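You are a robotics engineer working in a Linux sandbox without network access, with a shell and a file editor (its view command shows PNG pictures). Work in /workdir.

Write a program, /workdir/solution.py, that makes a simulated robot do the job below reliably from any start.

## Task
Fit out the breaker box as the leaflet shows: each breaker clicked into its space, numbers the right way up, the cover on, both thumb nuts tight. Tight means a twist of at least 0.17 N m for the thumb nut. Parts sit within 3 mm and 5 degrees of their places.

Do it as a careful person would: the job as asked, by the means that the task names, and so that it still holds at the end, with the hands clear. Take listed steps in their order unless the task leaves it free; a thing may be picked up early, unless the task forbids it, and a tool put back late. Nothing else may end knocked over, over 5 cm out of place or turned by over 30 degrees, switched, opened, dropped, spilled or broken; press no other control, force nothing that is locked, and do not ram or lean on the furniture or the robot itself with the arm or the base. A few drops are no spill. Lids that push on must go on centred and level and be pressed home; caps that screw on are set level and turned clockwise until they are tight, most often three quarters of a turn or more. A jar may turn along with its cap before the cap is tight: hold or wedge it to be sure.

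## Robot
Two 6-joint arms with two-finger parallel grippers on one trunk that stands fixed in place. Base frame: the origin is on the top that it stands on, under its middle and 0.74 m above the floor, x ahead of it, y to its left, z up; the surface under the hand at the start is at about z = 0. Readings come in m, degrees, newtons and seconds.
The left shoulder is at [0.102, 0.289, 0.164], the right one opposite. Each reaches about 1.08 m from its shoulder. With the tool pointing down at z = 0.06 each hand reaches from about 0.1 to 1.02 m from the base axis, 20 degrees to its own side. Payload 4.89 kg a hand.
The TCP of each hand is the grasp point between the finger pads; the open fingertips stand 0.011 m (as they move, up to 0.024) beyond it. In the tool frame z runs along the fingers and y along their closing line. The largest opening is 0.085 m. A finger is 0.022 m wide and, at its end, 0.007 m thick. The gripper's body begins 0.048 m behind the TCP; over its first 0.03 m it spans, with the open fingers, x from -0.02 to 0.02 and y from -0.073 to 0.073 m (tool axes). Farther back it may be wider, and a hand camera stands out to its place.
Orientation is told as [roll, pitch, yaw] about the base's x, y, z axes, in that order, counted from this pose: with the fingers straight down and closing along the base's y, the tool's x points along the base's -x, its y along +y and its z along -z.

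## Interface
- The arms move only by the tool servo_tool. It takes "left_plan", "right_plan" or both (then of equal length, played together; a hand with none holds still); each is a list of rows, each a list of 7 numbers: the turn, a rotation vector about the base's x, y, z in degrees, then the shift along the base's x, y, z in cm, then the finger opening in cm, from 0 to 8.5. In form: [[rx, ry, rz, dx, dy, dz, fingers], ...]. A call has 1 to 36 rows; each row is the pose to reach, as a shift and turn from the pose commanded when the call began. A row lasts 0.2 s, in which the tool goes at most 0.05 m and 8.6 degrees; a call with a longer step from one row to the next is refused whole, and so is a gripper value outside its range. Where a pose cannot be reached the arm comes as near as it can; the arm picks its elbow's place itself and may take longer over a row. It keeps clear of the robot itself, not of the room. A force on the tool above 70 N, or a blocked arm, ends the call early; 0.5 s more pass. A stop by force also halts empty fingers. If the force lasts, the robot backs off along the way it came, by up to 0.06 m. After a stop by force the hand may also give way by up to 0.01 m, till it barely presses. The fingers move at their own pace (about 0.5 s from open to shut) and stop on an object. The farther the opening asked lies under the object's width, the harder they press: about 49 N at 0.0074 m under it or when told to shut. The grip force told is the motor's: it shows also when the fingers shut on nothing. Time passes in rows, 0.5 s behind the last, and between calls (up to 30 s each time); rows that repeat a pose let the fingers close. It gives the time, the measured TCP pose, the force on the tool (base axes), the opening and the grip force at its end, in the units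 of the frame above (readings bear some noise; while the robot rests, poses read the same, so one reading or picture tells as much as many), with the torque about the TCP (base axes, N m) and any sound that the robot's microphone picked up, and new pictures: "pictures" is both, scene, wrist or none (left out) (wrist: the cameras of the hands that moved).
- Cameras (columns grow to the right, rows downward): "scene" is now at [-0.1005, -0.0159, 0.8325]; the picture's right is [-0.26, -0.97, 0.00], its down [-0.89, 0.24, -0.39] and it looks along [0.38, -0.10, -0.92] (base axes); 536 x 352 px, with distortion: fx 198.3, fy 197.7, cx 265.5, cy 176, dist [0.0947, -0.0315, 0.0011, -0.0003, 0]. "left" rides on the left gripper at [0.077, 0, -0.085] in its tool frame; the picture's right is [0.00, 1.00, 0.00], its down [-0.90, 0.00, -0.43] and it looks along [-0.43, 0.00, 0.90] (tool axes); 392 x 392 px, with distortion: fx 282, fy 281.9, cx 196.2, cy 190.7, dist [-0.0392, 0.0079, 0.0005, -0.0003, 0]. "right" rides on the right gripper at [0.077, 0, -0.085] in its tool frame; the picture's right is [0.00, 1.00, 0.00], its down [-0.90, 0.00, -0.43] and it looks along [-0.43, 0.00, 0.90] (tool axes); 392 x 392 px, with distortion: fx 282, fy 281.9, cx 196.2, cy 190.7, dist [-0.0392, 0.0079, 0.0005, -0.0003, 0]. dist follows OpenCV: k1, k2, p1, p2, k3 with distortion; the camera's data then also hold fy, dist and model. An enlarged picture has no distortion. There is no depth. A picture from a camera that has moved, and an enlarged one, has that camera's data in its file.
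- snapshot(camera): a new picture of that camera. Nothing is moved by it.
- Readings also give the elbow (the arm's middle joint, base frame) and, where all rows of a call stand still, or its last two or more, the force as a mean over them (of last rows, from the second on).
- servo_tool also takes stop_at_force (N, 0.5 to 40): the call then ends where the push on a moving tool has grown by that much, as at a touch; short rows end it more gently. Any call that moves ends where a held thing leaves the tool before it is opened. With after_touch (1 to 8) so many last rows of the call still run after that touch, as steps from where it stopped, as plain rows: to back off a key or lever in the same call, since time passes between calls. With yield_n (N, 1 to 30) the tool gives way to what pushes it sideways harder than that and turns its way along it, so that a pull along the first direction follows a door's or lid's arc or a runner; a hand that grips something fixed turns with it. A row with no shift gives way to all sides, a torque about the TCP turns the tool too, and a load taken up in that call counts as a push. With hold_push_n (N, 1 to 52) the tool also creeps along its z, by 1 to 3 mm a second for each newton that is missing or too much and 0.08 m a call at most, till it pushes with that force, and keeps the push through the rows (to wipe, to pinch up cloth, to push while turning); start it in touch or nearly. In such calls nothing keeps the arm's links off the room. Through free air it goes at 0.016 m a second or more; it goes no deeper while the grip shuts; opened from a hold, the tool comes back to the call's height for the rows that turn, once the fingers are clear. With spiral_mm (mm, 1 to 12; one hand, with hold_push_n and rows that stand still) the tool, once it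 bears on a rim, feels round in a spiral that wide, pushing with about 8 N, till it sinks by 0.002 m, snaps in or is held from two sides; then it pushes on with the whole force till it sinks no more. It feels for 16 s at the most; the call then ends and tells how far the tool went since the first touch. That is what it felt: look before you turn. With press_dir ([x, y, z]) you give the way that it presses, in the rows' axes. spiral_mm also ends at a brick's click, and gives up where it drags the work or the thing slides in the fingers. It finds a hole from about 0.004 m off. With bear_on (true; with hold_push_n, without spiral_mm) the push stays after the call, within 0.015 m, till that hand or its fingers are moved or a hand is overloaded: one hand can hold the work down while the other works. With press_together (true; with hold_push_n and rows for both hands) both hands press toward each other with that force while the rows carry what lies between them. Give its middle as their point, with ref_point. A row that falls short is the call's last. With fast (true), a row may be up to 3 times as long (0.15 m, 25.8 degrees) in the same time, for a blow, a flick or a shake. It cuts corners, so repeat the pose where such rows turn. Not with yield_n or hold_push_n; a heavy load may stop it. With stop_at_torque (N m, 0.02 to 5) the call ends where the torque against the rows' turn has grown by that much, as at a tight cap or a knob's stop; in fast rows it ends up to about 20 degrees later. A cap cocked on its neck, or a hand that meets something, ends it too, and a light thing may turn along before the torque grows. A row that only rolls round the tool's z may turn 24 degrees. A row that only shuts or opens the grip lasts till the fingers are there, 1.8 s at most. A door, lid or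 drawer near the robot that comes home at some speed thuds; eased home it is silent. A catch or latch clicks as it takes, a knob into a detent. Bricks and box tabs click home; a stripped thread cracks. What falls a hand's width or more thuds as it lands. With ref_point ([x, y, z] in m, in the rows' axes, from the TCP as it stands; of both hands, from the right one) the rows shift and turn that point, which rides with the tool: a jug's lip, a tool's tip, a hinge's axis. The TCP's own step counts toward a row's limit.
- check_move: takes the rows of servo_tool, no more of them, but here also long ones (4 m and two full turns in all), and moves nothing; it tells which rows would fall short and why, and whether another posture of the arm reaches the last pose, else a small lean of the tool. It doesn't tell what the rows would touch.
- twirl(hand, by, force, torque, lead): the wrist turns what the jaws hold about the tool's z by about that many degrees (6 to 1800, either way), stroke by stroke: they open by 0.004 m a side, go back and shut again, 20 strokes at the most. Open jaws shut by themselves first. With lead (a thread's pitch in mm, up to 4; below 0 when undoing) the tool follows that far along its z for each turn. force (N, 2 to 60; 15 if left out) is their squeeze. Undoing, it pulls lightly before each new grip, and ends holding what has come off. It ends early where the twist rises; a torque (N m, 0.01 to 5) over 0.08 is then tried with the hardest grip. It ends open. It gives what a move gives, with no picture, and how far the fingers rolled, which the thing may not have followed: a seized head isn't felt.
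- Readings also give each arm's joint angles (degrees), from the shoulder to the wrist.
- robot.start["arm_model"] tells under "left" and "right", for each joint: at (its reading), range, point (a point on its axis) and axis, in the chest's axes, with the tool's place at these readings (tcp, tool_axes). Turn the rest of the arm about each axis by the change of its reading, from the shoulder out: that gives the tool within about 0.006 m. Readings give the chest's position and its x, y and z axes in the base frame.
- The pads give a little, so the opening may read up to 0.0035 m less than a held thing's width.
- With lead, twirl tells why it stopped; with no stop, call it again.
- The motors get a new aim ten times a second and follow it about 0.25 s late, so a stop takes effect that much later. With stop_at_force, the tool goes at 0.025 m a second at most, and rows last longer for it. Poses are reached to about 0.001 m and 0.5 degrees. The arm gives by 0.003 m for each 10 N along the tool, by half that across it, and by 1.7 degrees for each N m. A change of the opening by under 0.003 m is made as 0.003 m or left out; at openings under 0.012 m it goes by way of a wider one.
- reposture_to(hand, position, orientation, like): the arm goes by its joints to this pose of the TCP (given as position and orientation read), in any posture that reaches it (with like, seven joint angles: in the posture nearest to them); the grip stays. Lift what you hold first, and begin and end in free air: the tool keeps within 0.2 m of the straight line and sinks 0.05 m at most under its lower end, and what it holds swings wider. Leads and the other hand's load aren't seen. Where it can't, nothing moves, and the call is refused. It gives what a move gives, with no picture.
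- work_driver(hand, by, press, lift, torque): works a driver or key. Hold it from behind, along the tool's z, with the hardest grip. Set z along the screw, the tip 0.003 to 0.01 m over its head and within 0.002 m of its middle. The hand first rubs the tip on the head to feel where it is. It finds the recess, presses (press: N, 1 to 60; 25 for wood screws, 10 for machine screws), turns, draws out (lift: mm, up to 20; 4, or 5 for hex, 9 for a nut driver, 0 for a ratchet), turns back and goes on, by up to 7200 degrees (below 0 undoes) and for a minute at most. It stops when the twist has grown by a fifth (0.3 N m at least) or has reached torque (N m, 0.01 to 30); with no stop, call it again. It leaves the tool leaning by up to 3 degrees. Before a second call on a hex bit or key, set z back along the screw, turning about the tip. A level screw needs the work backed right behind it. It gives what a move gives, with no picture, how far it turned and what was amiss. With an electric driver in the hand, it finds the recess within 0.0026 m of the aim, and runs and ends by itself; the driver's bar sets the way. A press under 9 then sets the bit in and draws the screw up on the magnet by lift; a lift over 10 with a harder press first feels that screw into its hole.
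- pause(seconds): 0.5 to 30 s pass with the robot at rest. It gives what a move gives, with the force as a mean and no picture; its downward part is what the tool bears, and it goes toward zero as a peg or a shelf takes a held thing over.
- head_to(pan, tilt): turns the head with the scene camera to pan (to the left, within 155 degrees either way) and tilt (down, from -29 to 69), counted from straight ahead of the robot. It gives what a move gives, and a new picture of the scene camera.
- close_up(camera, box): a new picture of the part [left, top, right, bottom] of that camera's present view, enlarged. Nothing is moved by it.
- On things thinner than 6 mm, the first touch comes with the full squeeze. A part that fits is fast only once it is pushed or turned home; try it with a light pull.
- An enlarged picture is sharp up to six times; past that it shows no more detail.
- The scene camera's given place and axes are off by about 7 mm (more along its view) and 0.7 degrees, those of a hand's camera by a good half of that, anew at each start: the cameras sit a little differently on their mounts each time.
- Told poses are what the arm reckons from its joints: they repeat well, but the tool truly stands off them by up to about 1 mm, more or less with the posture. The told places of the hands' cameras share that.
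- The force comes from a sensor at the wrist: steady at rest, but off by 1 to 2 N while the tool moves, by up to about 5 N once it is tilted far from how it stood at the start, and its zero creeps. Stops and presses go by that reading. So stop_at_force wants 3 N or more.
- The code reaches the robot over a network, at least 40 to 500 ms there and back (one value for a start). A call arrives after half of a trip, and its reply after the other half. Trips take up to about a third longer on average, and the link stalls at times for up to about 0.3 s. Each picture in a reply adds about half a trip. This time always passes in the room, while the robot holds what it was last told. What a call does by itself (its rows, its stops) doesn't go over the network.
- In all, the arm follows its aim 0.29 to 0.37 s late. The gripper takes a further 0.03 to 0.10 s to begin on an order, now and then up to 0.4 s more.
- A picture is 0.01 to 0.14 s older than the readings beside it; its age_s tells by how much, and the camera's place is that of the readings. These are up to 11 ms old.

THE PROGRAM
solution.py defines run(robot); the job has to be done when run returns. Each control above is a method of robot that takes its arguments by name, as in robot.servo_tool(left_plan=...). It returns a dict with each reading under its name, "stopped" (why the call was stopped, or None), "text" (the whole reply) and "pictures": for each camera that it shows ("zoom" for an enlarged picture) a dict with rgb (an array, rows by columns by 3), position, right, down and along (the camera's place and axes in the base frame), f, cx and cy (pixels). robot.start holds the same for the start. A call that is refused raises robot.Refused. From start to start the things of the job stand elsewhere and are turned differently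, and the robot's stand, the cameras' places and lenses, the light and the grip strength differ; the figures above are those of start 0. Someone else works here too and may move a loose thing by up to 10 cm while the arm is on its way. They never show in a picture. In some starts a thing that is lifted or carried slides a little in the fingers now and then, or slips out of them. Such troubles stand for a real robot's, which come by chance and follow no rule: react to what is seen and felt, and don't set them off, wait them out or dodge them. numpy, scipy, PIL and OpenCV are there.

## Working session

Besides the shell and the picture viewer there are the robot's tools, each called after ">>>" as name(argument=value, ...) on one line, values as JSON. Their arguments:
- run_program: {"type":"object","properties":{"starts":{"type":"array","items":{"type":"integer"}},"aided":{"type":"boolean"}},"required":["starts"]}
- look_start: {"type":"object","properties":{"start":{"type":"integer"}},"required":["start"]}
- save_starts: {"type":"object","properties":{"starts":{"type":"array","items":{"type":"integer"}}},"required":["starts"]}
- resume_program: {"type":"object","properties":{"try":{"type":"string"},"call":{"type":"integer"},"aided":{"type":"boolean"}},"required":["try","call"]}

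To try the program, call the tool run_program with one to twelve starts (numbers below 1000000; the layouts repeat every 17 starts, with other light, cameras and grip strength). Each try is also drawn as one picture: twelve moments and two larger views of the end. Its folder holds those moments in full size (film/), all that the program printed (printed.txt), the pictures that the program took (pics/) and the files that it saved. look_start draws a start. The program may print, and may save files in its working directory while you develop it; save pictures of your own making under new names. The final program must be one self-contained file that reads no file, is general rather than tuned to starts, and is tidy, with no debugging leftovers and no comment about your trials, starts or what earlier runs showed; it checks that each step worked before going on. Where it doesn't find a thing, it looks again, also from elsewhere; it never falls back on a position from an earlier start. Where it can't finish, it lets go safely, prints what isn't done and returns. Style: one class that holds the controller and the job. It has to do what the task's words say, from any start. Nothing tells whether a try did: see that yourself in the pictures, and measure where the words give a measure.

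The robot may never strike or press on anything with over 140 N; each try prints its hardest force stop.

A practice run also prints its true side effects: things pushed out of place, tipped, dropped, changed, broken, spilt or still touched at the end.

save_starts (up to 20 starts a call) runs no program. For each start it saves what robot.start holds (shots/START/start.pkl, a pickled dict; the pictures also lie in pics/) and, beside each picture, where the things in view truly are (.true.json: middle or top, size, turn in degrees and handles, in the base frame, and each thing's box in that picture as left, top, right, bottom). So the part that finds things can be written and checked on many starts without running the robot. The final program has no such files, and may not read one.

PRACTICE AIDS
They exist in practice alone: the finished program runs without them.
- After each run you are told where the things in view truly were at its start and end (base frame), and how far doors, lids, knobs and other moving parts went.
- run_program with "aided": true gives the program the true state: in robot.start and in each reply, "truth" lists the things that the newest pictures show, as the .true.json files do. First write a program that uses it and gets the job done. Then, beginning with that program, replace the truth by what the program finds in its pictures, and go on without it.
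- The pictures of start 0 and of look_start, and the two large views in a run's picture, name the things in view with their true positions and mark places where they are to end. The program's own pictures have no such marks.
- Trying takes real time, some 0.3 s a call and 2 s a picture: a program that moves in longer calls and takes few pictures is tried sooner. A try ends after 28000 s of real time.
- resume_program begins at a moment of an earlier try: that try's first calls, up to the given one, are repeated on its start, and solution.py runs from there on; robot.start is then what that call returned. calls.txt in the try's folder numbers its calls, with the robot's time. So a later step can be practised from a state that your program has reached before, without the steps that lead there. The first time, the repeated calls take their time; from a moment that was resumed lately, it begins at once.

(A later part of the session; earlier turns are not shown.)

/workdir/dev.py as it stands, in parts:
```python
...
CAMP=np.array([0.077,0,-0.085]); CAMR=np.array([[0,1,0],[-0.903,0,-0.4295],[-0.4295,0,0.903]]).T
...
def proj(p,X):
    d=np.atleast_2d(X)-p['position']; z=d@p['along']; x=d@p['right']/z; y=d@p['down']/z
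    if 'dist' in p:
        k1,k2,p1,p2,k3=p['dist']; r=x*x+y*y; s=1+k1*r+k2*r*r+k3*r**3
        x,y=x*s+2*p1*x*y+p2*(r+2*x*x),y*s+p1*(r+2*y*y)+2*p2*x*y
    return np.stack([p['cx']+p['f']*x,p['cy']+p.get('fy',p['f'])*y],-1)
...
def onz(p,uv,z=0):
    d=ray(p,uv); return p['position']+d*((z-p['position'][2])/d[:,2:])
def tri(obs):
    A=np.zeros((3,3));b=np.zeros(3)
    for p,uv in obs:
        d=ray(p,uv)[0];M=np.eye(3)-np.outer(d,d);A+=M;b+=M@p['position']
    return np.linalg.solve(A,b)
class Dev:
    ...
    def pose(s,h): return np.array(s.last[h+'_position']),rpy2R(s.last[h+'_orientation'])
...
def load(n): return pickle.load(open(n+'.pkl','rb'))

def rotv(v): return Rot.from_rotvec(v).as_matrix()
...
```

View /workdir/tmp/a.png

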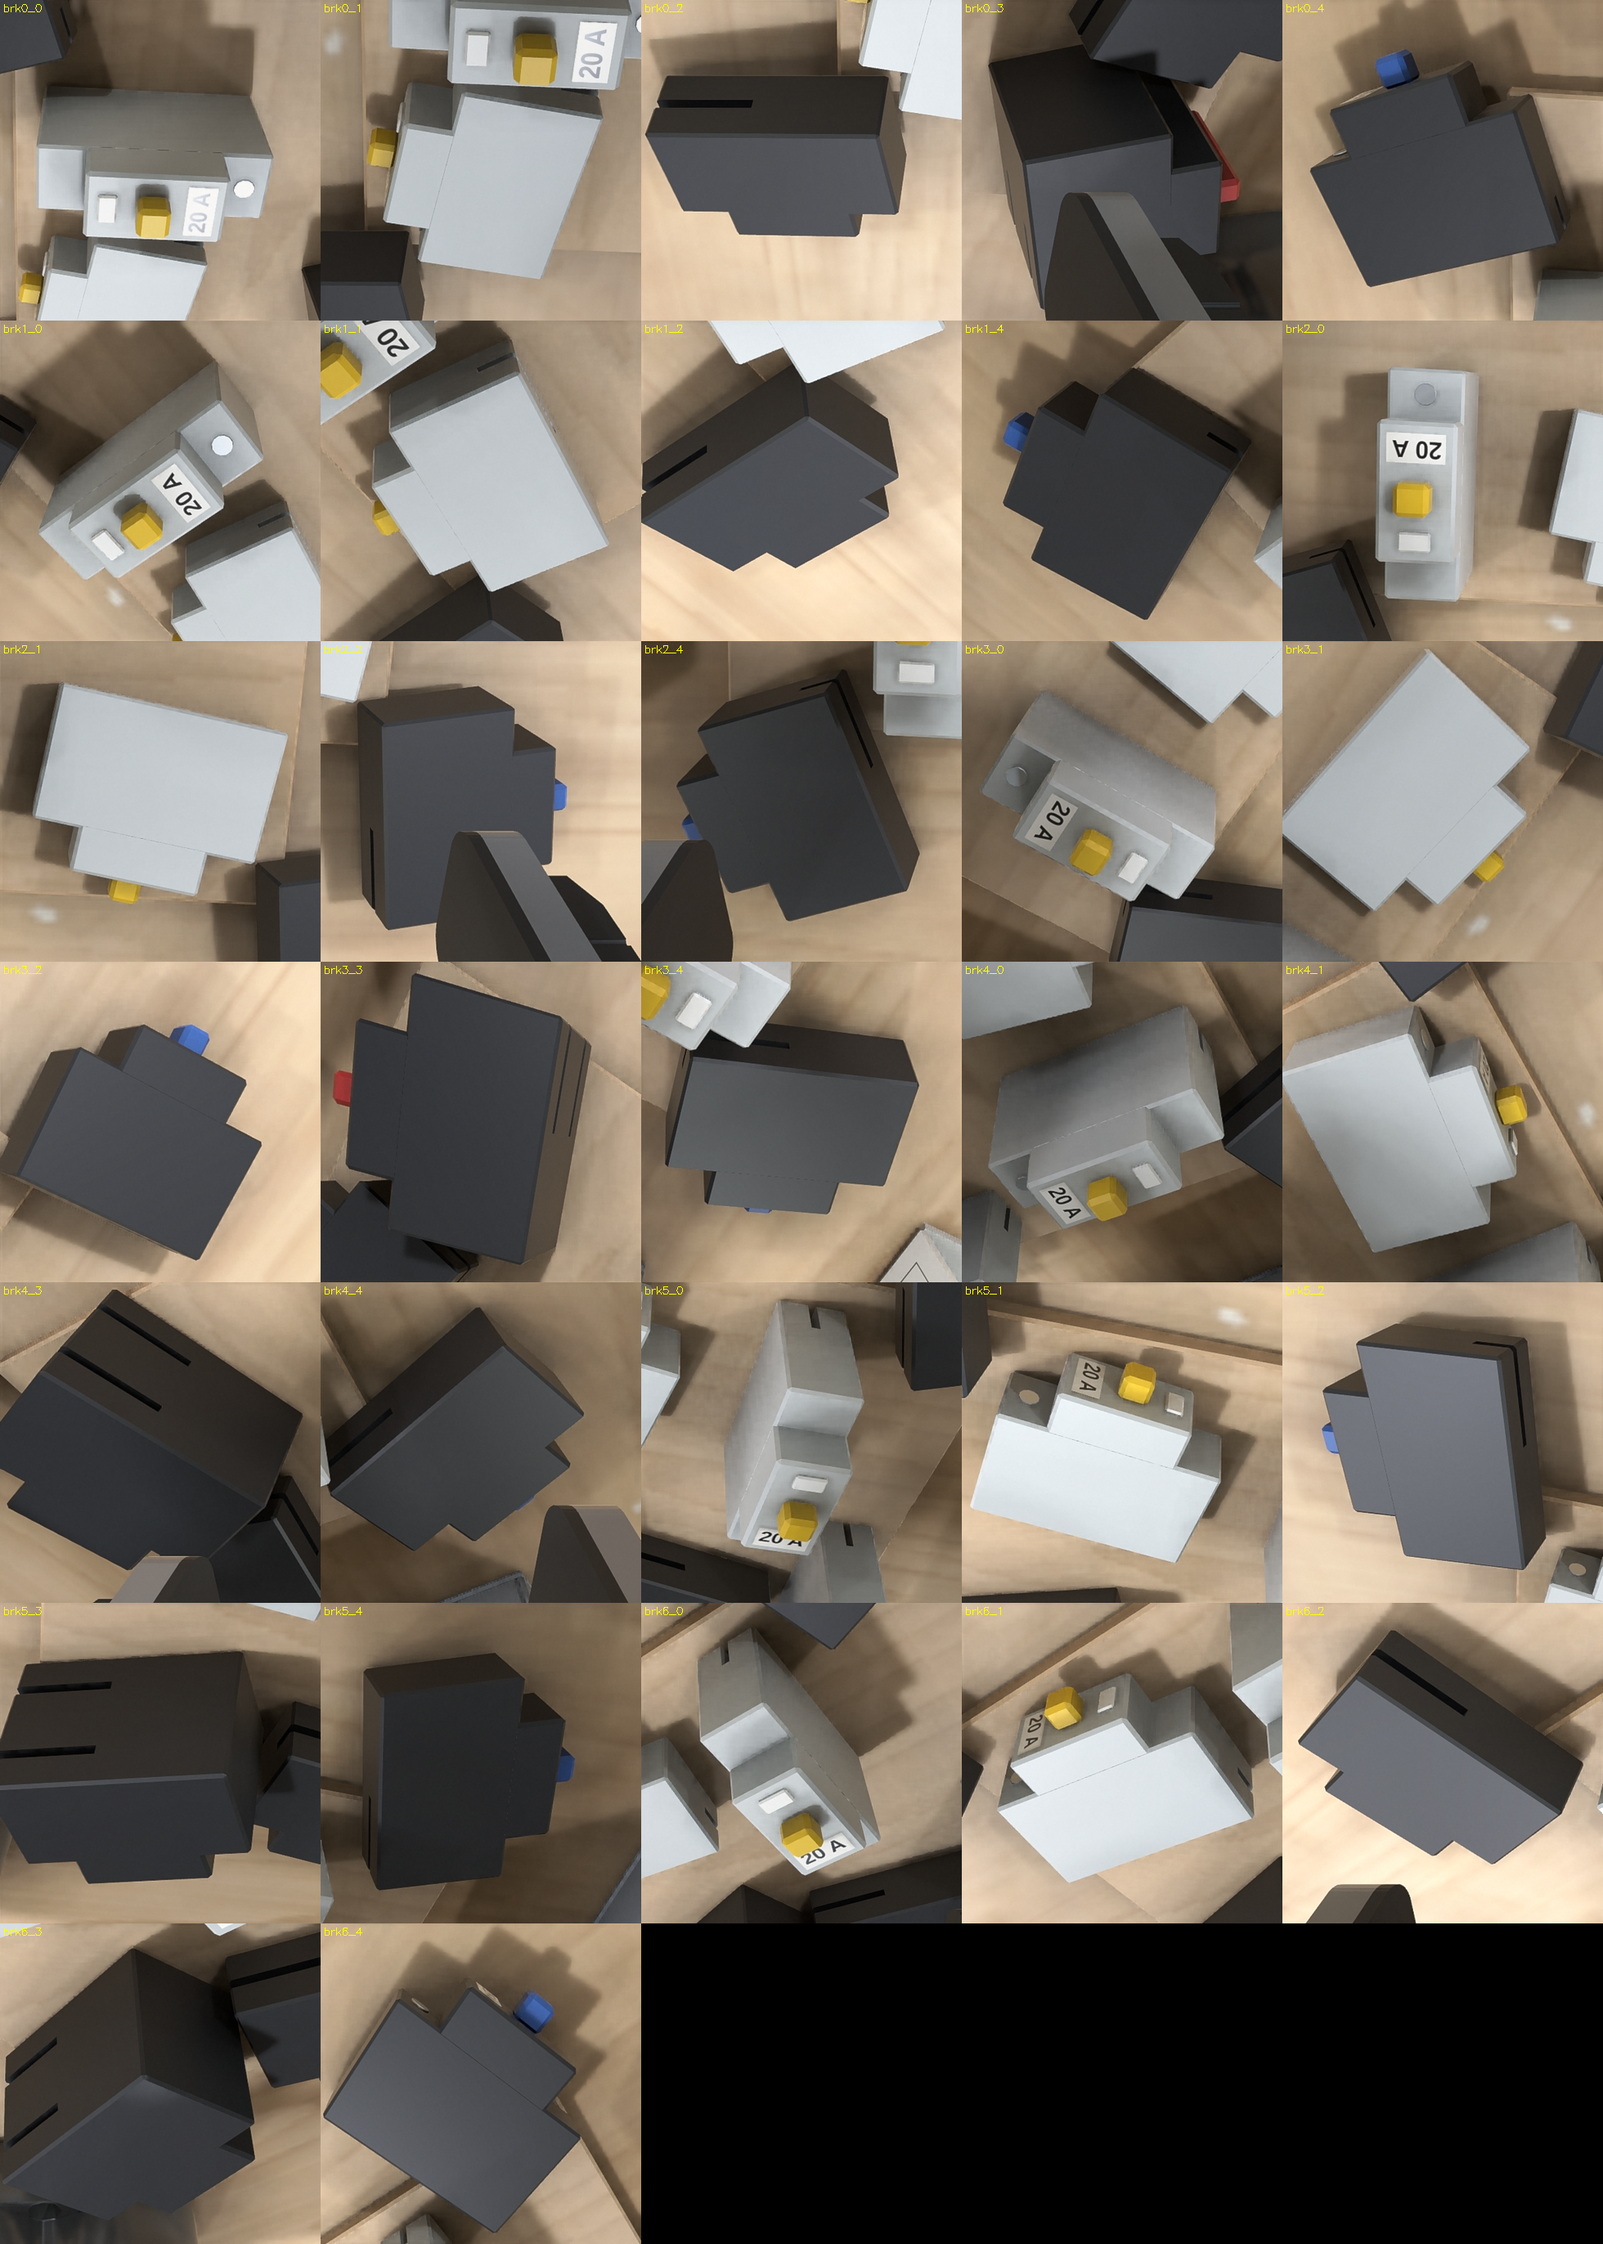

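View /workdir/tmp/b.png

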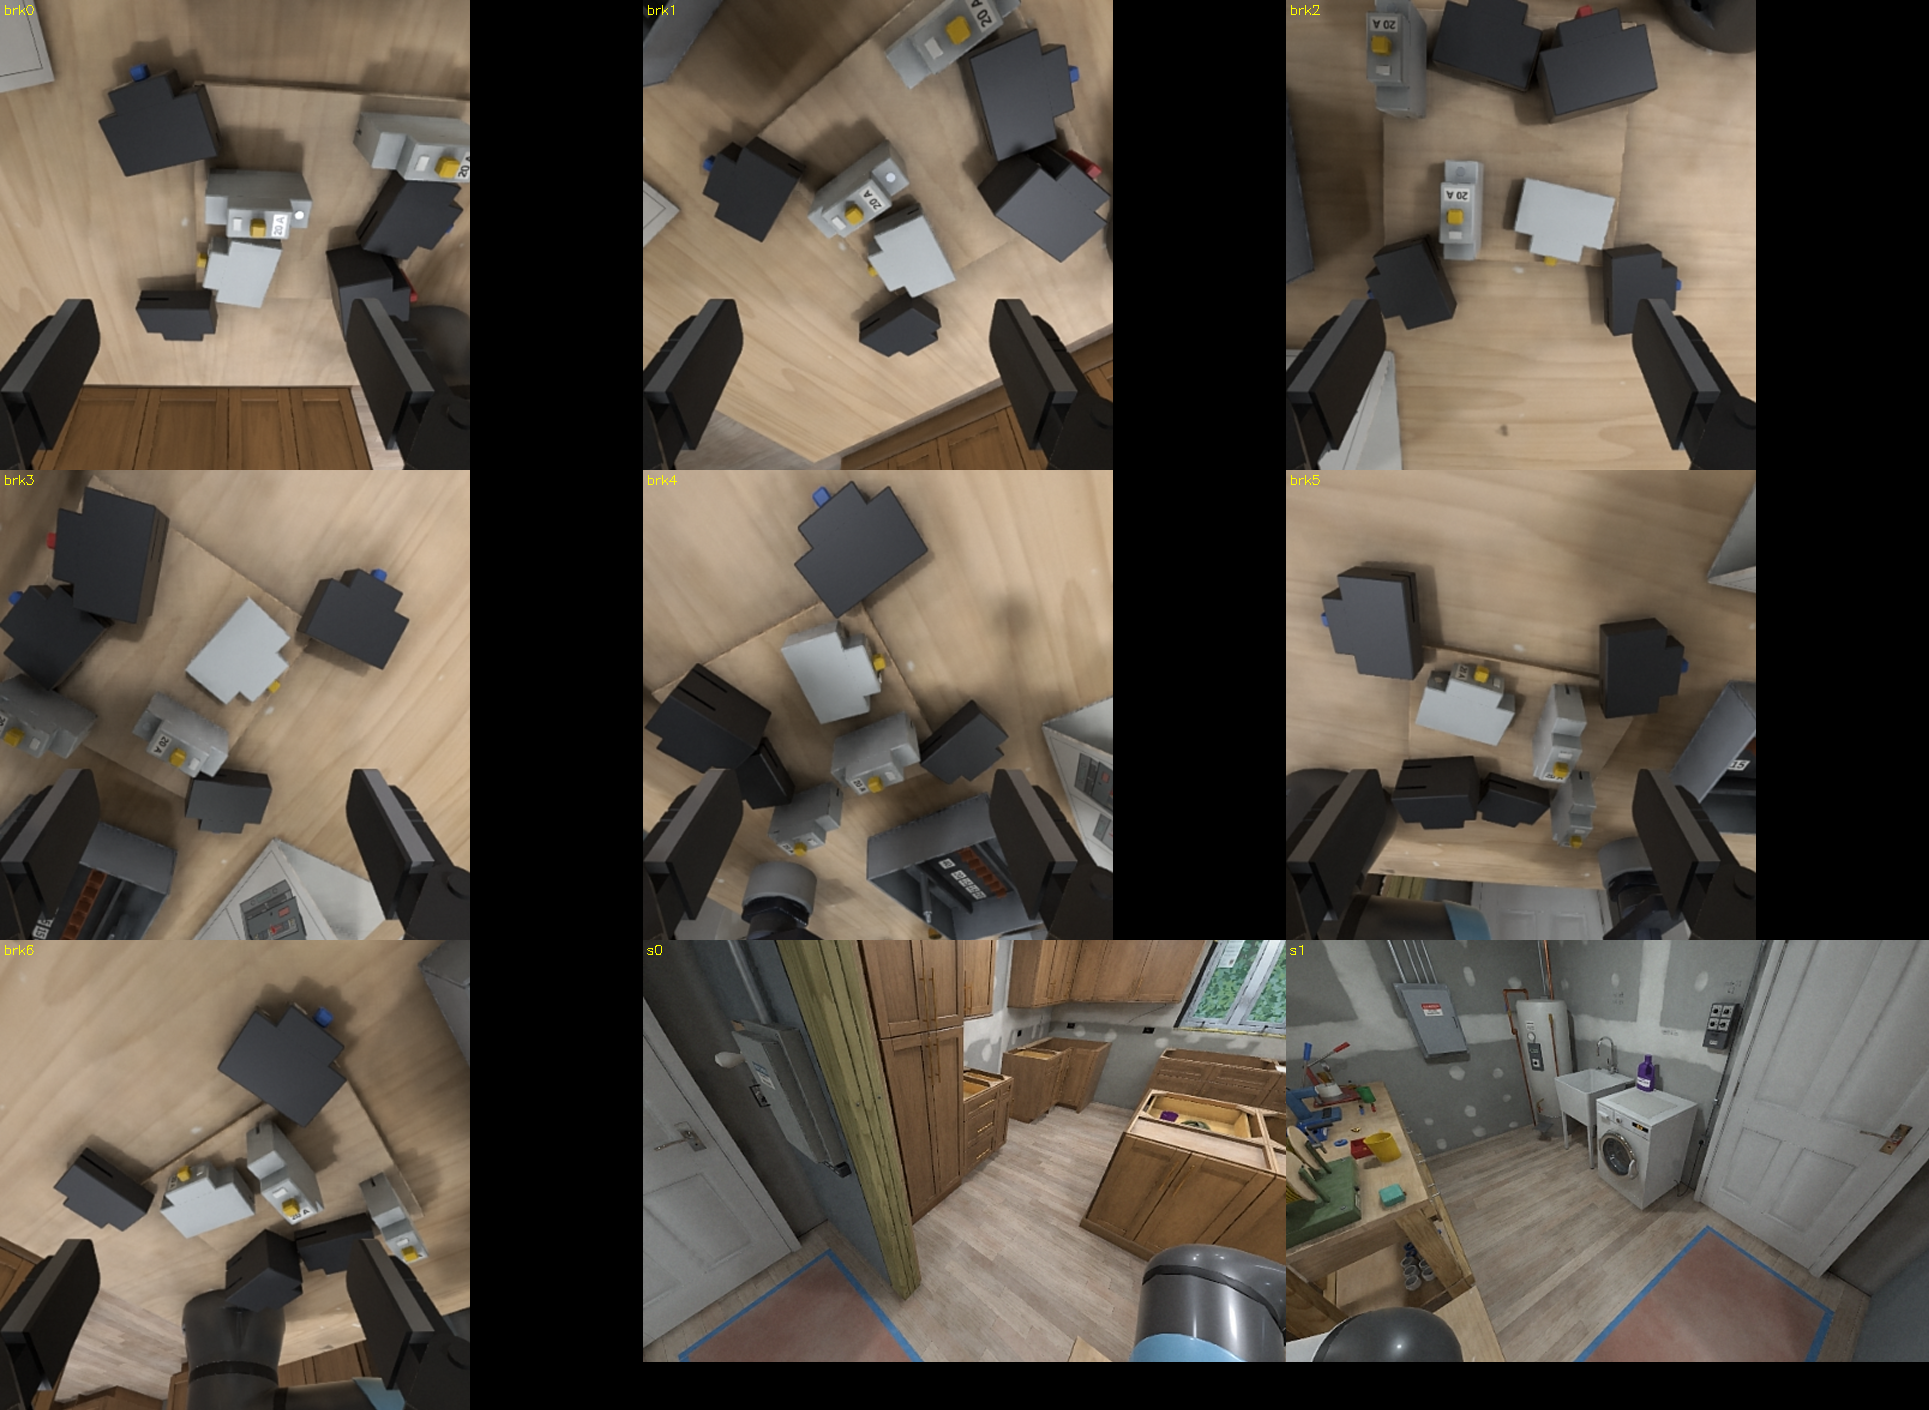

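```bash
cd /workdir; cat > tmp/ba.py <<'E'
import sys; sys.path.insert(0,'/workdir')
from dev import *
import glob
from scipy.optimize import least_squares
np.set_printoptions(precision=3,suppress=True,linewidth=200)
S=load('runs/006_start0/s0'); print('wall end',onz(S,np.array([[905-643,1297-940],[920-643,1285-940],[830-643,1255-940]])/1.2,-0.74))
S=load('runs/004_start0/s3'); print('bench',onz(S,np.array([[1192-911,875-598],[1358-911,875-598]])/1.7,0.16),onz(S,np.array([[1350-911,985-598]])/1.7,-0.74))
S1=load('runs/004_start0/s1')
fs=sorted(glob.glob('runs/005_start0/box[0-5]_?.pkl'))+sorted(glob.glob('runs/006_start0/box?_?.pkl'))
P=[load(f[:-4]) for f in fs]
# white label centroids
obs=[]
for k,p in enumerate(P):
    g=p['rgb'].min(2); m=(g>0.6*np.percentile(g,99)).astype(np.uint8)
    for c in cv2.findContours(m,cv2.RETR_EXTERNAL,cv2.CHAIN_APPROX_NONE)[0]:
        a=cv2.contourArea(c)
        if 600<a<3500:
            q=cv2.approxPolyDP(c,3,True)[:,0]
            if len(q)==4 and q.min()>3 and q.max()<388: obs.append((k,q.mean(0)))
for z in (0.004,0.008,0.012,0.016):
    X=np.array([onz(P[k],uv,z)[0] for k,uv in obs]); 
    print(z,np.std(X[:,0]+0.052*(X[:,1]+0.09))*1000)
X=np.array([onz(P[k],uv,0.010)[0] for k,uv in obs]); Rb=rotv([0,0,np.radians(-87)])
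print(np.c_[[k for k,_ in obs],(X-[0.256,-0.09,0])@Rb*1000])
f=lambda n:load('runs/005_start0/'+n)
g=lambda X,Y:((X%627+.5)/1.6-.5,(Y%627+.5)/1.6-.5)
def T(name,*o): print(name,(tri([(f(n),g(X,Y)) for n,X,Y in o])-[0.256,-0.09,0])@Rb*1000)
T('rim',('box0',503,156),('box1',537,804),('box2',266,1300))
T('rim',('box0',90,181),('box1',62,835),('box2',125,1668))
T('stud top',('box0_1',1781,14),('box1_1',1777,741),('box2_1',1351,1376))
T('stud sh',('box0_1',1782,27),('box1_1',1779,722),('box2_1',1360,1348))
T('bus',('box0_0',1042,321),('box1_0',1041,916),('box2_0',994,1433))
T('bus',('box0_0',1045,387),('box1_0',1034,972),('box2_0',1052,1466))
T('lab',('box0_0',1030,198),('box1_0',1049,802),('box2_0',877,1378))
T('lab',('box0_0',960,263),('box1_0',965,864),('box2_0',895,1476))
T('blade',('box0_0',1016,332),('box1_0',1010,937),('box2_0',976,1486))
T('blade',('box0_0',1017,385),('box1_0',1007,992),('box2_0',1028,1515))
T('rail',('box0_0',1091,468),('box1_0',1066,1063),('box2_0',1146,1501))
T('rail',('box0_0',1070,117),('box1_0',1104,752),('box2_0',822,1318))
E
python3 tmp/ba.py
```

```text
wall end [[-0.96   0.407 -0.74 ]
 [-0.941  0.512 -0.74 ]
 [-1.594  0.249 -0.74 ]]
bench [[ 0.431 -1.056  0.16 ]
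 [-0.144 -1.058  0.16 ]] [[-0.09  -1.236 -0.74 ]]
0.004 5.481154755208405
0.008 4.717270233239829
0.012 4.1971874142895444
0.016 4.016751008255762
[[  0.    -20.122 -18.329  10.   ]
 [  0.    -59.365 -18.433  10.   ]
 [  1.     97.16  -17.74   10.   ]
 [  1.     70.958 -17.811  10.   ]
 [  1.     44.956 -18.006  10.   ]
 [  1.     18.724 -18.077  10.   ]
 [  2.    -19.991 -17.553  10.   ]
 [  2.    -59.112 -17.578  10.   ]
 [  3.     97.703 -17.001  10.   ]
 [  3.     71.52  -17.205  10.   ]
 [  3.     45.392 -17.165  10.   ]
 [  3.     19.12  -17.584  10.   ]
 [  4.     44.557 -23.52   10.   ]
 [  4.     18.67  -23.417  10.   ]
 [  4.    -20.706 -23.665  10.   ]
 [  4.    -59.927 -23.662  10.   ]
 [  5.     96.83  -23.483  10.   ]
 [  5.     70.653 -23.304  10.   ]
 [  5.     44.754 -23.472  10.   ]
 [  5.     18.551 -23.523  10.   ]
 [  6.     39.217 -26.29   10.   ]
 [  6.     13.046 -26.171  10.   ]
 [  6.    -26.008 -26.51   10.   ]
 [  6.    -65.256 -26.805  10.   ]
 [  7.     91.347 -25.865  10.   ]
 [  7.     65.088 -25.95   10.   ]
 [  7.     39.229 -26.063  10.   ]
 [  7.     13.222 -26.26   10.   ]
 [  8.    -31.282 -23.284  10.   ]
 [  8.    -70.524 -23.483  10.   ]
 [  9.     85.875 -22.686  10.   ]
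 [  9.     60.028 -22.921  10.   ]
 [  9.     33.776 -22.975  10.   ]
 [  9.      7.857 -23.138  10.   ]
 [ 10.    -70.318 -16.888  10.   ]
 [ 10.    -30.965 -16.756  10.   ]
 [ 10.      8.44  -16.709  10.   ]
 [ 11.      8.215 -16.644  10.   ]
 [ 11.     34.418 -16.309  10.   ]
 [ 11.     60.636 -16.354  10.   ]
 [ 12.    -64.002 -13.839  10.   ]
 [ 12.    -24.911 -13.709  10.   ]
 [ 13.    -24.818 -13.676  10.   ]
 [ 13.     14.19  -13.591  10.   ]
 [ 13.     40.292 -13.505  10.   ]
 [ 13.     66.481 -13.401  10.   ]
 [ 14.    -68.618 -14.787  10.   ]
 [ 14.    -29.395 -14.936  10.   ]
 [ 15.    -29.392 -14.645  10.   ]
 [ 15.      9.725 -14.555  10.   ]
 [ 15.     36.146 -14.589  10.   ]
 [ 15.     62.283 -14.556  10.   ]
 [ 15.     88.561 -14.466  10.   ]]
rim [-125.269  -87.614   49.018]
rim [132.479 -85.758  55.085]
stud top [  5.752 -70.881  66.584]
stud sh [  5.899 -70.944  55.985]
bus [-96.946   5.873   9.543]
bus [-96.625  24.078   9.608]
lab [-95.538 -28.142  10.141]
lab [-75.24  -11.328   9.618]
blade [-86.089   6.94   19.289]
blade [-85.608  21.794  22.199]
rail [-103.087   44.777   24.974]
rail [-103.678  -47.6     23.438]
```

```bash
cd /workdir; cat > tmp/meas.py <<'E'
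import sys; sys.path.insert(0,'/workdir')
from dev import *
import glob
from scipy.optimize import least_squares
from scipy.ndimage import map_coordinates, gaussian_filter
np.set_printoptions(precision=3,suppress=True,linewidth=200)
CAMR=Rot.from_matrix(np.array([[0,-0.9027,-0.4302],[1,0,0],[0,-0.4302,0.9027]])).as_matrix()
def cam(p,m,mode='tool'):
    if mode=='tool':
        t,R=p['tool']; c=t+R@CAMP; Rc=R@CAMR
    else:
        c=p['position']; Rc=np.stack([p['right'],p['down'],p['along']],1)
    q=dict(p); q['position']=c+Rc@(m[:3]/1000); Rc=Rc@rotv(np.radians(m[3:6])); q['right'],q['down'],q['along']=Rc.T
    return q
def rect(x0,x1,y0,y1,z): 
    c=[(x0,y0,z),(x1,y0,z),(x1,y1,z),(x0,y1,z)]; return [(c[i],c[(i+1)%4]) for i in range(4)]
def hidden(eye,X,boxes,eps=0.6):
    h=np.zeros(len(X),bool); d=eye-X; d/=np.linalg.norm(d,axis=1,keepdims=True)
    for lo,hi in boxes:
        a=(np.array(lo)+eps*0.5-X)/(d+1e-12); b=(np.array(hi)-eps*0.5-X)/(d+1e-12)
        t0=np.minimum(a,b).max(1); t1=np.maximum(a,b).min(1); h|=(t1>np.maximum(t0,0))
    return h
FING=[((-13,38,-60),(13,80,13)),((-13,-80,-60),(13,-38,13))]
def search(p,uv,n,L,minG=4):
    if 'f32' not in p: p['f32']=gaussian_filter(p['rgb'].astype(np.float32),(0.6,0.6,0))
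    s=np.arange(-L-1,L+1.01,0.5); t=np.stack([-n[:,1],n[:,0]],1)
    pts=uv[:,None,None]+s[None,:,None,None]*n[:,None,None]+np.array([-2,-1,0,1,2])[None,None,:,None]*t[:,None,None]
    v=np.stack([map_coordinates(p['f32'][...,c],[pts[...,1],pts[...,0]],order=3,mode='nearest') for c in range(3)],-1).mean(2)
    g=np.linalg.norm(v[:,2:]-v[:,:-2],axis=2); ss=s[1:-1]
    pk=(g[:,1:-1]>=g[:,:-2])&(g[:,1:-1]>g[:,2:]); sc=np.where(pk,g[:,1:-1],0)*np.exp(-0.5*(ss[1:-1]/(0.7*L))**2); i=sc.argmax(1)+1; k=np.arange(len(uv))
    a,b,c=g[k,i-1],g[k,i],g[k,i+1]; o=ss[i]+0.5*0.5*(a-c)/(a-2*b+c-1e-9)
    return uv+o[:,None]*n,(sc.max(1)>minG)
def fit(P,model,G,free,poses,m,Ls,mode='tool',fixm=False,posefree=(0,1,2,3,4,5),ns=8,verbose=True):
    """P: list of (pic, object index); poses: list of 6-vectors (mm, deg rotvec)"""
    poses=np.array(poses,float); m=np.array(m,float); pf=list(posefree)
    def unpack(x):
        g=dict(G); g.update(zip(free,x[:len(free)])); k=len(free); ps=poses.copy(); ps[:,pf]=x[k:k+len(ps)*len(pf)].reshape(len(ps),-1)
        return g,ps,(m if fixm else x[-6:])
    x=np.r_[[G[k] for k in free],poses[:,pf].ravel(),[] if fixm else m]
    for L in Ls:
        g,ps,mm=unpack(x); cor=[]
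        for p,o in P:
            segs,boxes=model(g,o); segs=np.array(segs,float); R=rotv(np.radians(ps[o,3:])); q=cam(p,mm,mode)
            cnt=np.maximum(2,np.minimum(30,(np.linalg.norm(segs[:,1]-segs[:,0],axis=1)/3).astype(int)))
            si=np.repeat(np.arange(len(segs)),cnt); tt=np.concatenate([np.linspace(0.2,0.8,c) if c<8 else np.linspace(0.08,0.92,c) for c in cnt])
            X=segs[si,0]+tt[:,None]*(segs[si,1]-segs[si,0]); W=(X@R.T+ps[o,:3])/1000
            D=(segs[si,1]-segs[si,0]); D/=np.linalg.norm(D,axis=1,keepdims=True)
            uv=proj(q,W); e=proj(q,W+D@R.T*1e-4)-uv; e/=np.linalg.norm(e,axis=1,keepdims=True); n=np.stack([e[:,1],-e[:,0]],1)
            t,Rt=p['tool']
            ok=(uv.min(1)>6)&(uv.max(1)<385)&~hidden((q['position']*1000-ps[o,:3])@R,X,boxes)&~hidden((q['position']-t)@Rt*1000,(W-t)@Rt*1000,FING)
            if ok.sum()==0: cor.append(None); continue
            f,good=search(p,uv[ok],n[ok],L); cor.append((si[ok][good],tt[ok][good],f[good],n[ok][good]))
        def res(x,split=False):
            g,ps,mm=unpack(x); out=[]; cache={}
            for (p,o),c in zip(P,cor):
                if c is None: out.append(np.zeros(0)); continue
                if o not in cache: cache[o]=np.array(model(g,o)[0],float)
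                segs=cache[o]; si,tt,f,n=c
                X=segs[si,0]+tt[:,None]*(segs[si,1]-segs[si,0]); W=(X@rotv(np.radians(ps[o,3:])).T+ps[o,:3])/1000
                out.append(((proj(cam(p,mm,mode),W)-f)*n).sum(1))
            return out if split else np.concatenate(out)
        x=least_squares(res,x,loss='cauchy',f_scale=max(0.5,L/5),max_nfev=12).x
        r=res(x)
        if verbose: print('L',L,'n',len(r),'mad',np.median(abs(r)).round(3))
    g,ps,mm=unpack(x)
    return g,ps,mm
def draw(p,model,g,o,pose,m,mode='tool',sc=2):
    im=cv2.resize(p['rgb'][:,:,::-1],None,fx=sc,fy=sc,interpolation=cv2.INTER_CUBIC); im=(255*(im/255.)**0.7).astype(np.uint8)
    segs,boxes=model(g,o); R=rotv(np.radians(pose[3:])); q=cam(p,m,mode)
    for a,b in np.array(segs,float):
        X=a+np.linspace(0,1,max(3,int(np.linalg.norm(b-a)/1.2)))[:,None]*(b-a); X=X[~hidden((q['position']*1000-pose[:3])@R,X,boxes)]
        if len(X):
            for u in proj(q,(X@R.T+pose[:3])/1000):
                if abs(u).max()<2000: cv2.circle(im,tuple(np.round(((u+.5)*sc-.5)*8).astype(int)),5,(0,255,0),-1,cv2.LINE_AA,3)
    return im
E
cat > tmp/mbox.py <<'E'
from meas import *
fs=sorted(glob.glob('runs/005_start0/box[0-5]*.pkl'))+sorted(glob.glob('runs/006_start0/box*.pkl'))
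P=[load(f[:-4]) for f in fs]
def labs(g,o):
    s=[]
    for k in(-3.5,-2.5,-1,0.5,1.5,2.5,3.5): s+=rect(k*g['pitch']-g['lw'],k*g['pitch']+g['lw'],g['ly0'],g['ly1'],g['pz'])
    s+=rect(-g['bx'],g['bx'],g['by0'],g['by1'],g['pz']+g['bz'])
    H=g['H']
    boxes=[((-125,-85,0),(125,-83,H)),((-125,83,0),(125,85,H)),((-125,-85,0),(-123,85,H)),((123,-85,0),(125,85,H))]
    boxes+=[((k*26-2,6,0),(k*26+2,23,23)) for k in np.arange(-3.5,4)]+[((-108,-45,0),(108,-38,25)),((-108,38,0),(108,45,25))]
    if g.get('rim'): s+=rect(-g['X'],g['X'],-g['Y'],g['Y'],H)+rect(-g['X']+g['w'],g['X']-g['w'],-g['Y']+g['w'],g['Y']-g['w'],H)
    return s,boxes
G=dict(pitch=26,lw=10.5,ly0=-28.5,ly1=-11.5,pz=10,bx=102,by0=6,by1=24,bz=0,H=55,X=125,Y=85,w=2)
# bootstrap
obs=[]
for k,p in enumerate(P):
    if 'dist' in p: continue
    g=p['rgb'].min(2); m=(g>0.6*np.percentile(g,99)).astype(np.uint8)
    for c in cv2.findContours(m,cv2.RETR_EXTERNAL,cv2.CHAIN_APPROX_NONE)[0]:
        if 600<cv2.contourArea(c)<3500:
            q=cv2.approxPolyDP(c,3,True)[:,0]
            if len(q)==4 and q.min()>3 and q.max()<388:
                X=(onz(p,q.mean(0),0.01)[0]-[0.256,-0.09,0])@rotv([0,0,np.radians(-87)])*1000
                ks=np.array([-3.5,-2.5,-1,0.5,1.5,2.5,3.5])*26; obs.append((p,q.mean(0),ks[abs(ks-X[0]).argmin()]))
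def r(x): return np.r_[np.concatenate([proj(cam(p,x[4:]),(rotv([0,0,np.radians(x[3])])@[X,-20,10]+x[:3])/1000)[0]-uv for p,uv,X in obs]),x[4:7]/10,x[7:]]
x=least_squares(r,[256,-90,0,-87,0,0,0,0,0,0.]).x; print(x,np.std(r(x)))
PP=[(p,0) for p in P]
for mode in('tool','cam'):
    g,ps,m=fit(PP,labs,G,['pitch','lw','ly0','ly1','bx','by1'],[[*x[:3],0,0,x[3]]],x[4:],[4,3,2],mode=mode,posefree=(0,1,2,5))
    print(mode,{k:round(float(v),2) for k,v in g.items()},ps,m)
    g['rim']=1
    g,ps,m=fit(PP,labs,g,['pitch','lw','ly0','ly1','bx','by0','by1','H','X','Y','w'],ps,m,[4,3,2,2],mode=mode,posefree=(0,1,2,3,4,5))
    print(mode,{k:round(float(v),2) for k,v in g.items()},ps,m)
    if mode=='tool':
        pickle.dump((g,ps,m),open('tmp/boxfit.pkl','wb'))
        cv2.imwrite('tmp/a.png',np.vstack([np.hstack([draw(P[i],labs,g,0,ps[0],m) for i in r]) for r in([1,7],[10,23])]))
E
PYTHONPATH=tmp python3 tmp/mbox.py
```

```text
Traceback (most recent call last):
  File "/workdir/tmp/mbox.py", line 1, in <module>
    from meas import *
  File "/workdir/tmp/meas.py", line 2, in <module>
    from dev import *
  File "/workdir/dev.py", line 1, in <module>
    import numpy as np, cv2, pickle, json
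ModuleNotFoundError: No module named 'cv2'
```

View /workdir/tmp/a.png

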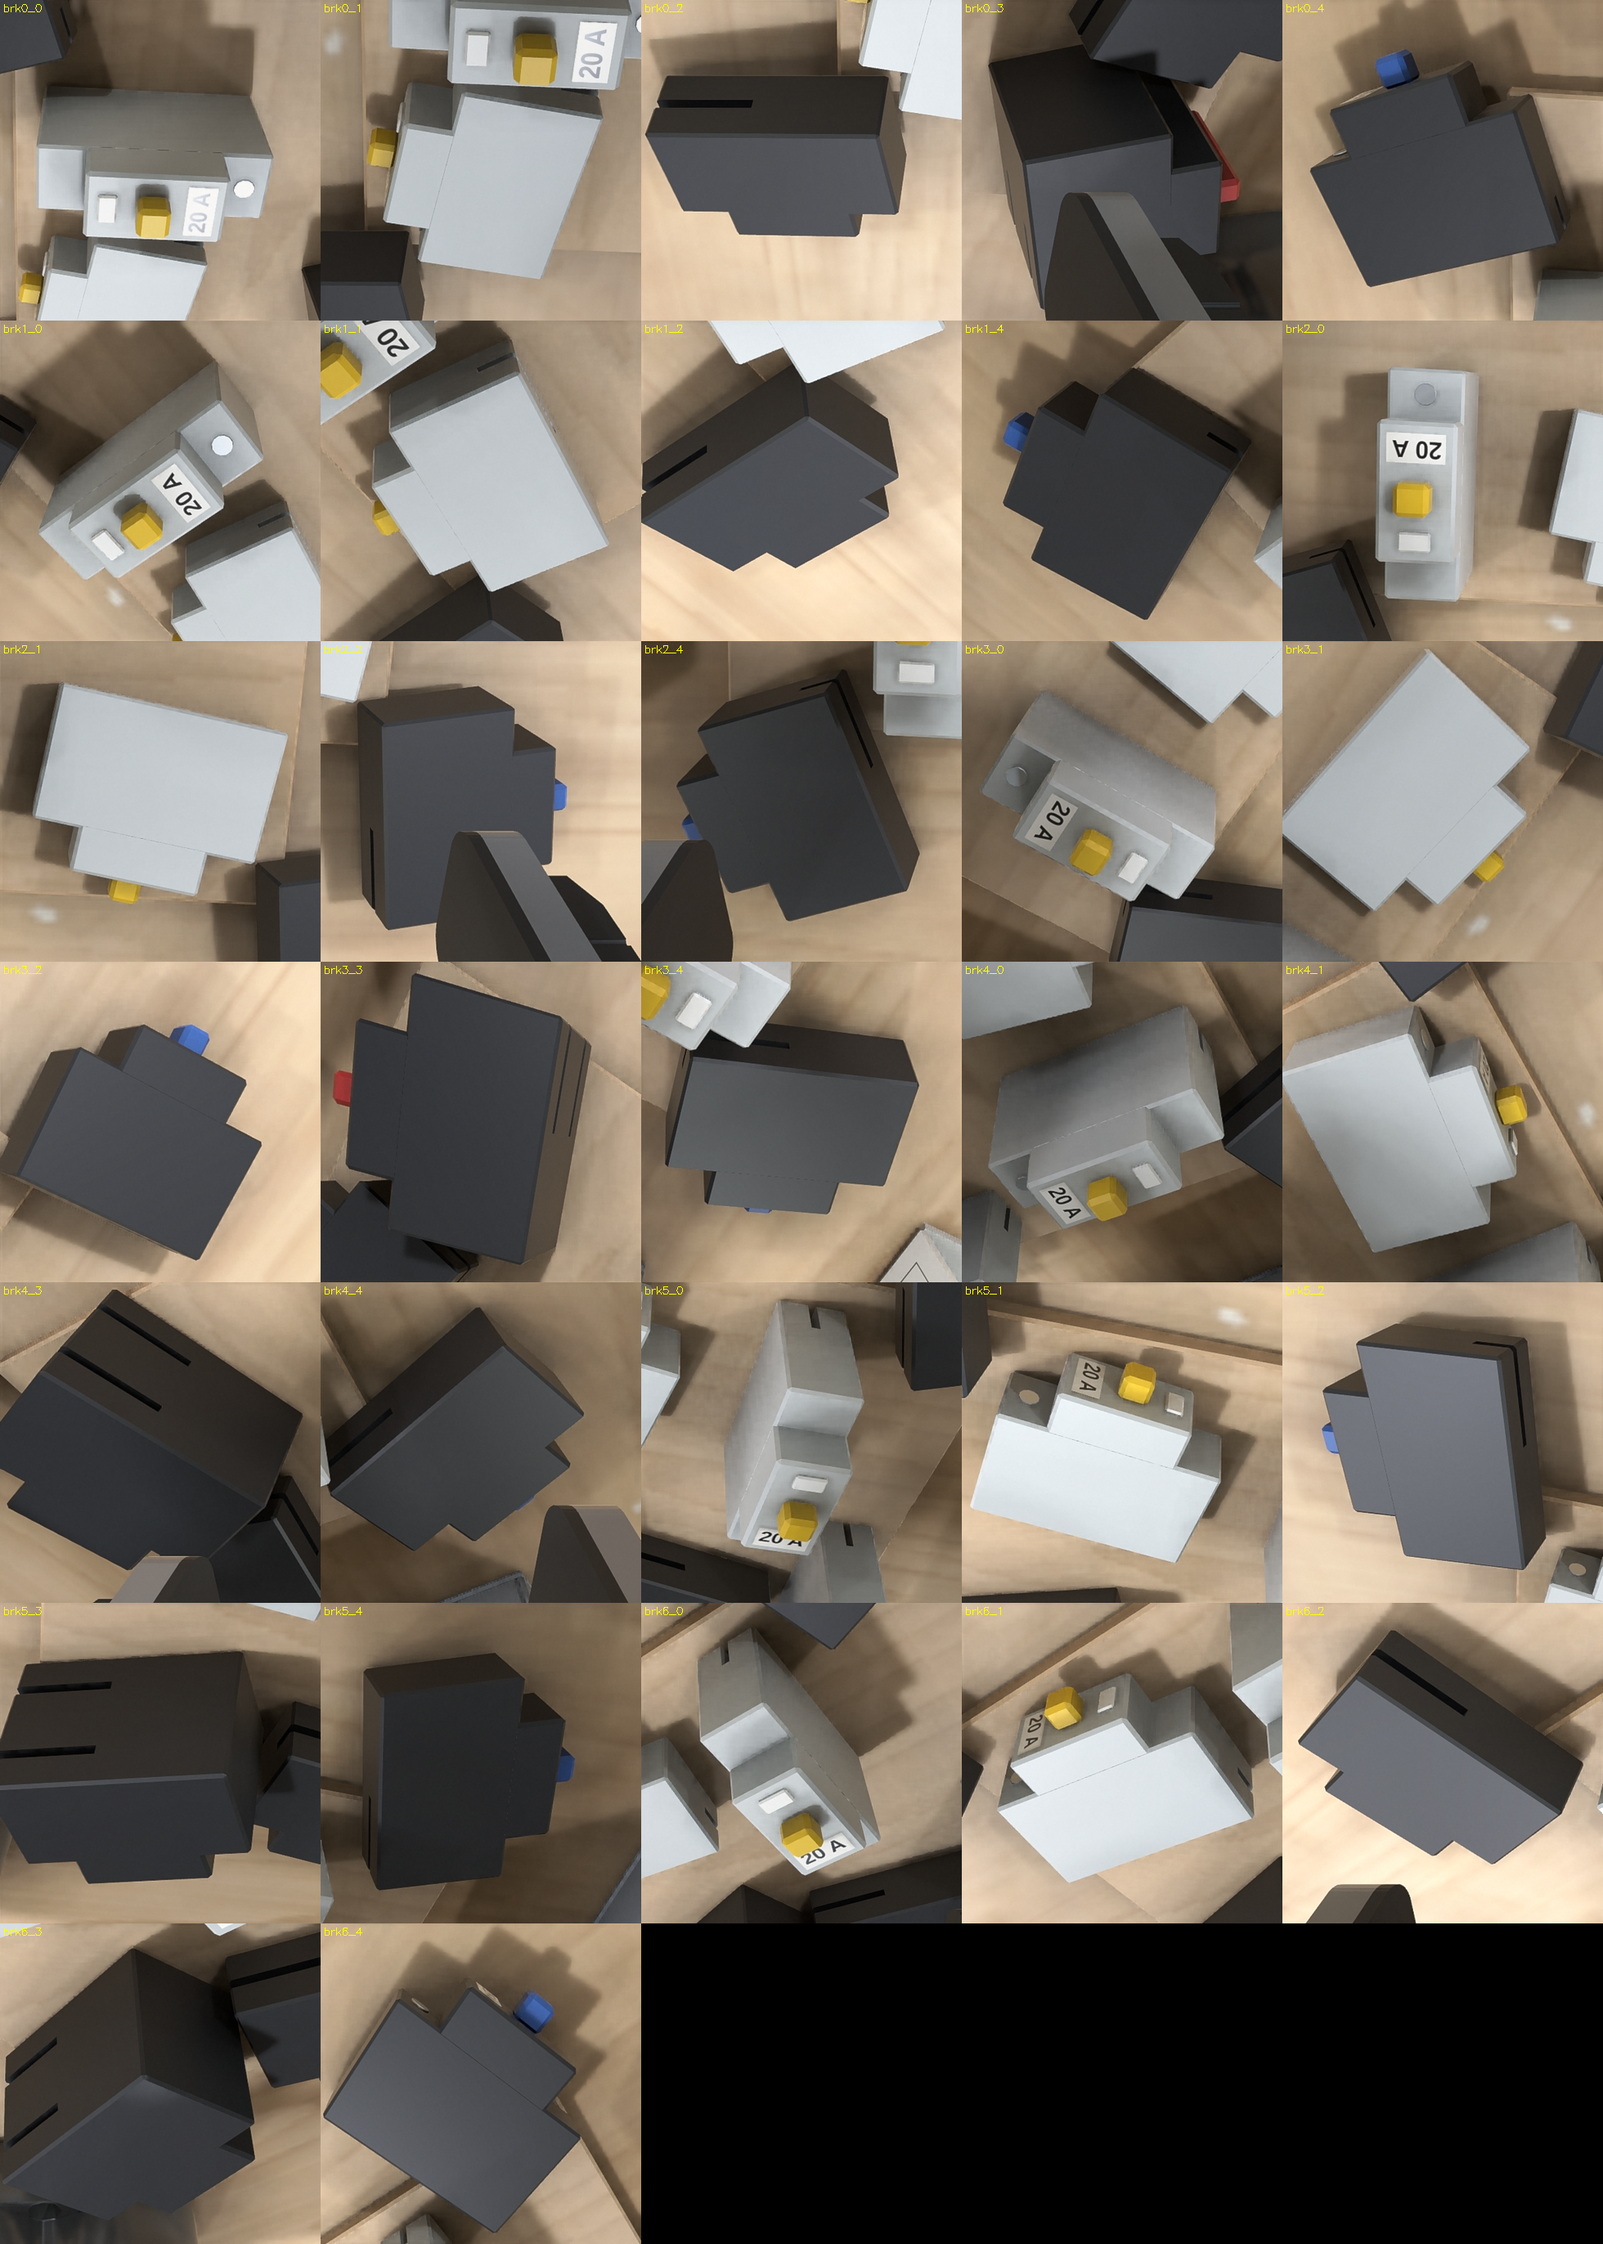

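```bash
cd /workdir; python3 tmp/mbox.py
```

```text
[257.391 -90.008   0.863 -87.055   4.769  -2.944  -0.059  -0.196   0.12    0.342] 0.4734176736803464
L 4 n 4177 mad 0.235
L 3 n 3872 mad 0.223
L 2 n 3874 mad 0.22
tool {'pitch': 25.44, 'lw': 10.11, 'ly0': -27.16, 'ly1': -10.94, 'pz': 10.0, 'bx': 100.12, 'by0': 6.0, 'by1': 23.97, 'bz': 0.0, 'H': 55.0, 'X': 125.0, 'Y': 85.0, 'w': 2.0} [[256.76  -89.926   1.492   0.      0.    -86.894]] [ 4.023 -2.78   6.187 -0.172  0.247  0.255]
L 4 n 6444 mad 0.366
L 3 n 6397 mad 0.352
L 2 n 6372 mad 0.326
L 2 n 6388 mad 0.323
tool {'pitch': 25.46, 'lw': 10.12, 'ly0': -25.72, 'ly1': -9.49, 'pz': 10.0, 'bx': 100.26, 'by0': 7.47, 'by1': 25.46, 'bz': 0.0, 'H': 55.2, 'X': 124.39, 'Y': 83.24, 'w': 1.06, 'rim': 1.0} [[255.254 -90.046   1.41   -0.187   0.247 -86.999]] [ 3.999 -2.863  5.868 -0.187  0.248  0.361]
L 4 n 4174 mad 0.231
L 3 n 3925 mad 0.214
L 2 n 3914 mad 0.208
cam {'pitch': 25.5, 'lw': 10.14, 'ly0': -27.25, 'ly1': -10.99, 'pz': 10.0, 'bx': 100.33, 'by0': 6.0, 'by1': 24.03, 'bz': 0.0, 'H': 55.0, 'X': 125.0, 'Y': 85.0, 'w': 2.0} [[255.664 -90.14    1.533   0.      0.    -86.978]] [ 4.777 -2.576  5.211 -0.121  0.139  0.258]
L 4 n 6507 mad 0.318
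L 3 n 6437 mad 0.302
L 2 n 6401 mad 0.282
L 2 n 6416 mad 0.285
cam {'pitch': 25.46, 'lw': 10.12, 'ly0': -25.84, 'ly1': -9.62, 'pz': 10.0, 'bx': 100.23, 'by0': 7.36, 'by1': 25.36, 'bz': 0.0, 'H': 55.4, 'X': 124.2, 'Y': 82.99, 'w': 0.97, 'rim': 1.0} [[254.209 -90.259   1.482  -0.262   0.54  -87.056]] [ 4.53  -2.678  5.595 -0.14   0.179  0.332]
```

```bash
cd /workdir; cat >> tmp/mbox.py <<'E'
print('----')
g,ps,m=pickle.load(open('tmp/boxfit.pkl','rb'))
g.update(X=125,Y=85,w=1.5,ly0=-27.3,ly1=-11,by0=6,by1=24,H=55.5); ps[0,0]+=1.5
for mode in('cam','tool'):
    g,ps,m=fit(PP,labs,g,['pitch','lw','ly0','ly1','bx','by0','by1','H','w'],ps,m,[3,2,2,1.5],mode=mode,posefree=(0,1,2,5,3,4))
    print(mode,{k:round(float(v),2) for k,v in g.items()},ps,m)
pickle.dump((g,ps,m),open('tmp/boxfit.pkl','wb'))
cv2.imwrite('tmp/a.png',np.vstack([np.hstack([draw(P[i],labs,g,0,ps[0],m) for i in r]) for r in([1,7],[4,23])]))
E
python3 tmp/mbox.py | sed -n '/----/,$p'
```

```text
----
L 3 n 6303 mad 0.288
L 2 n 6266 mad 0.271
L 2 n 6301 mad 0.272
L 1.5 n 6162 mad 0.265
cam {'pitch': 25.6, 'lw': 10.18, 'ly0': -27.64, 'ly1': -11.33, 'pz': 10.0, 'bx': 100.77, 'by0': 5.73, 'by1': 23.84, 'bz': 0.0, 'H': 55.81, 'X': 125.0, 'Y': 85.0, 'w': 1.16, 'rim': 1.0} [[255.905 -90.175   1.427  -0.125   0.409 -87.154]] [ 4.528 -2.775  3.958 -0.163  0.177  0.433]
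L 3 n 6463 mad 0.384
L 2 n 6372 mad 0.334
L 2 n 6368 mad 0.334
L 1.5 n 6221 mad 0.316
tool {'pitch': 25.58, 'lw': 10.17, 'ly0': -26.2, 'ly1': -9.9, 'pz': 10.0, 'bx': 100.67, 'by0': 7.14, 'by1': 25.2, 'bz': 0.0, 'H': 55.65, 'X': 125.0, 'Y': 85.0, 'w': 1.68, 'rim': 1.0} [[255.669 -90.026   1.458  -0.083   0.152 -86.98 ]] [ 4.136 -3.34   4.578 -0.282  0.231  0.33 ]
```

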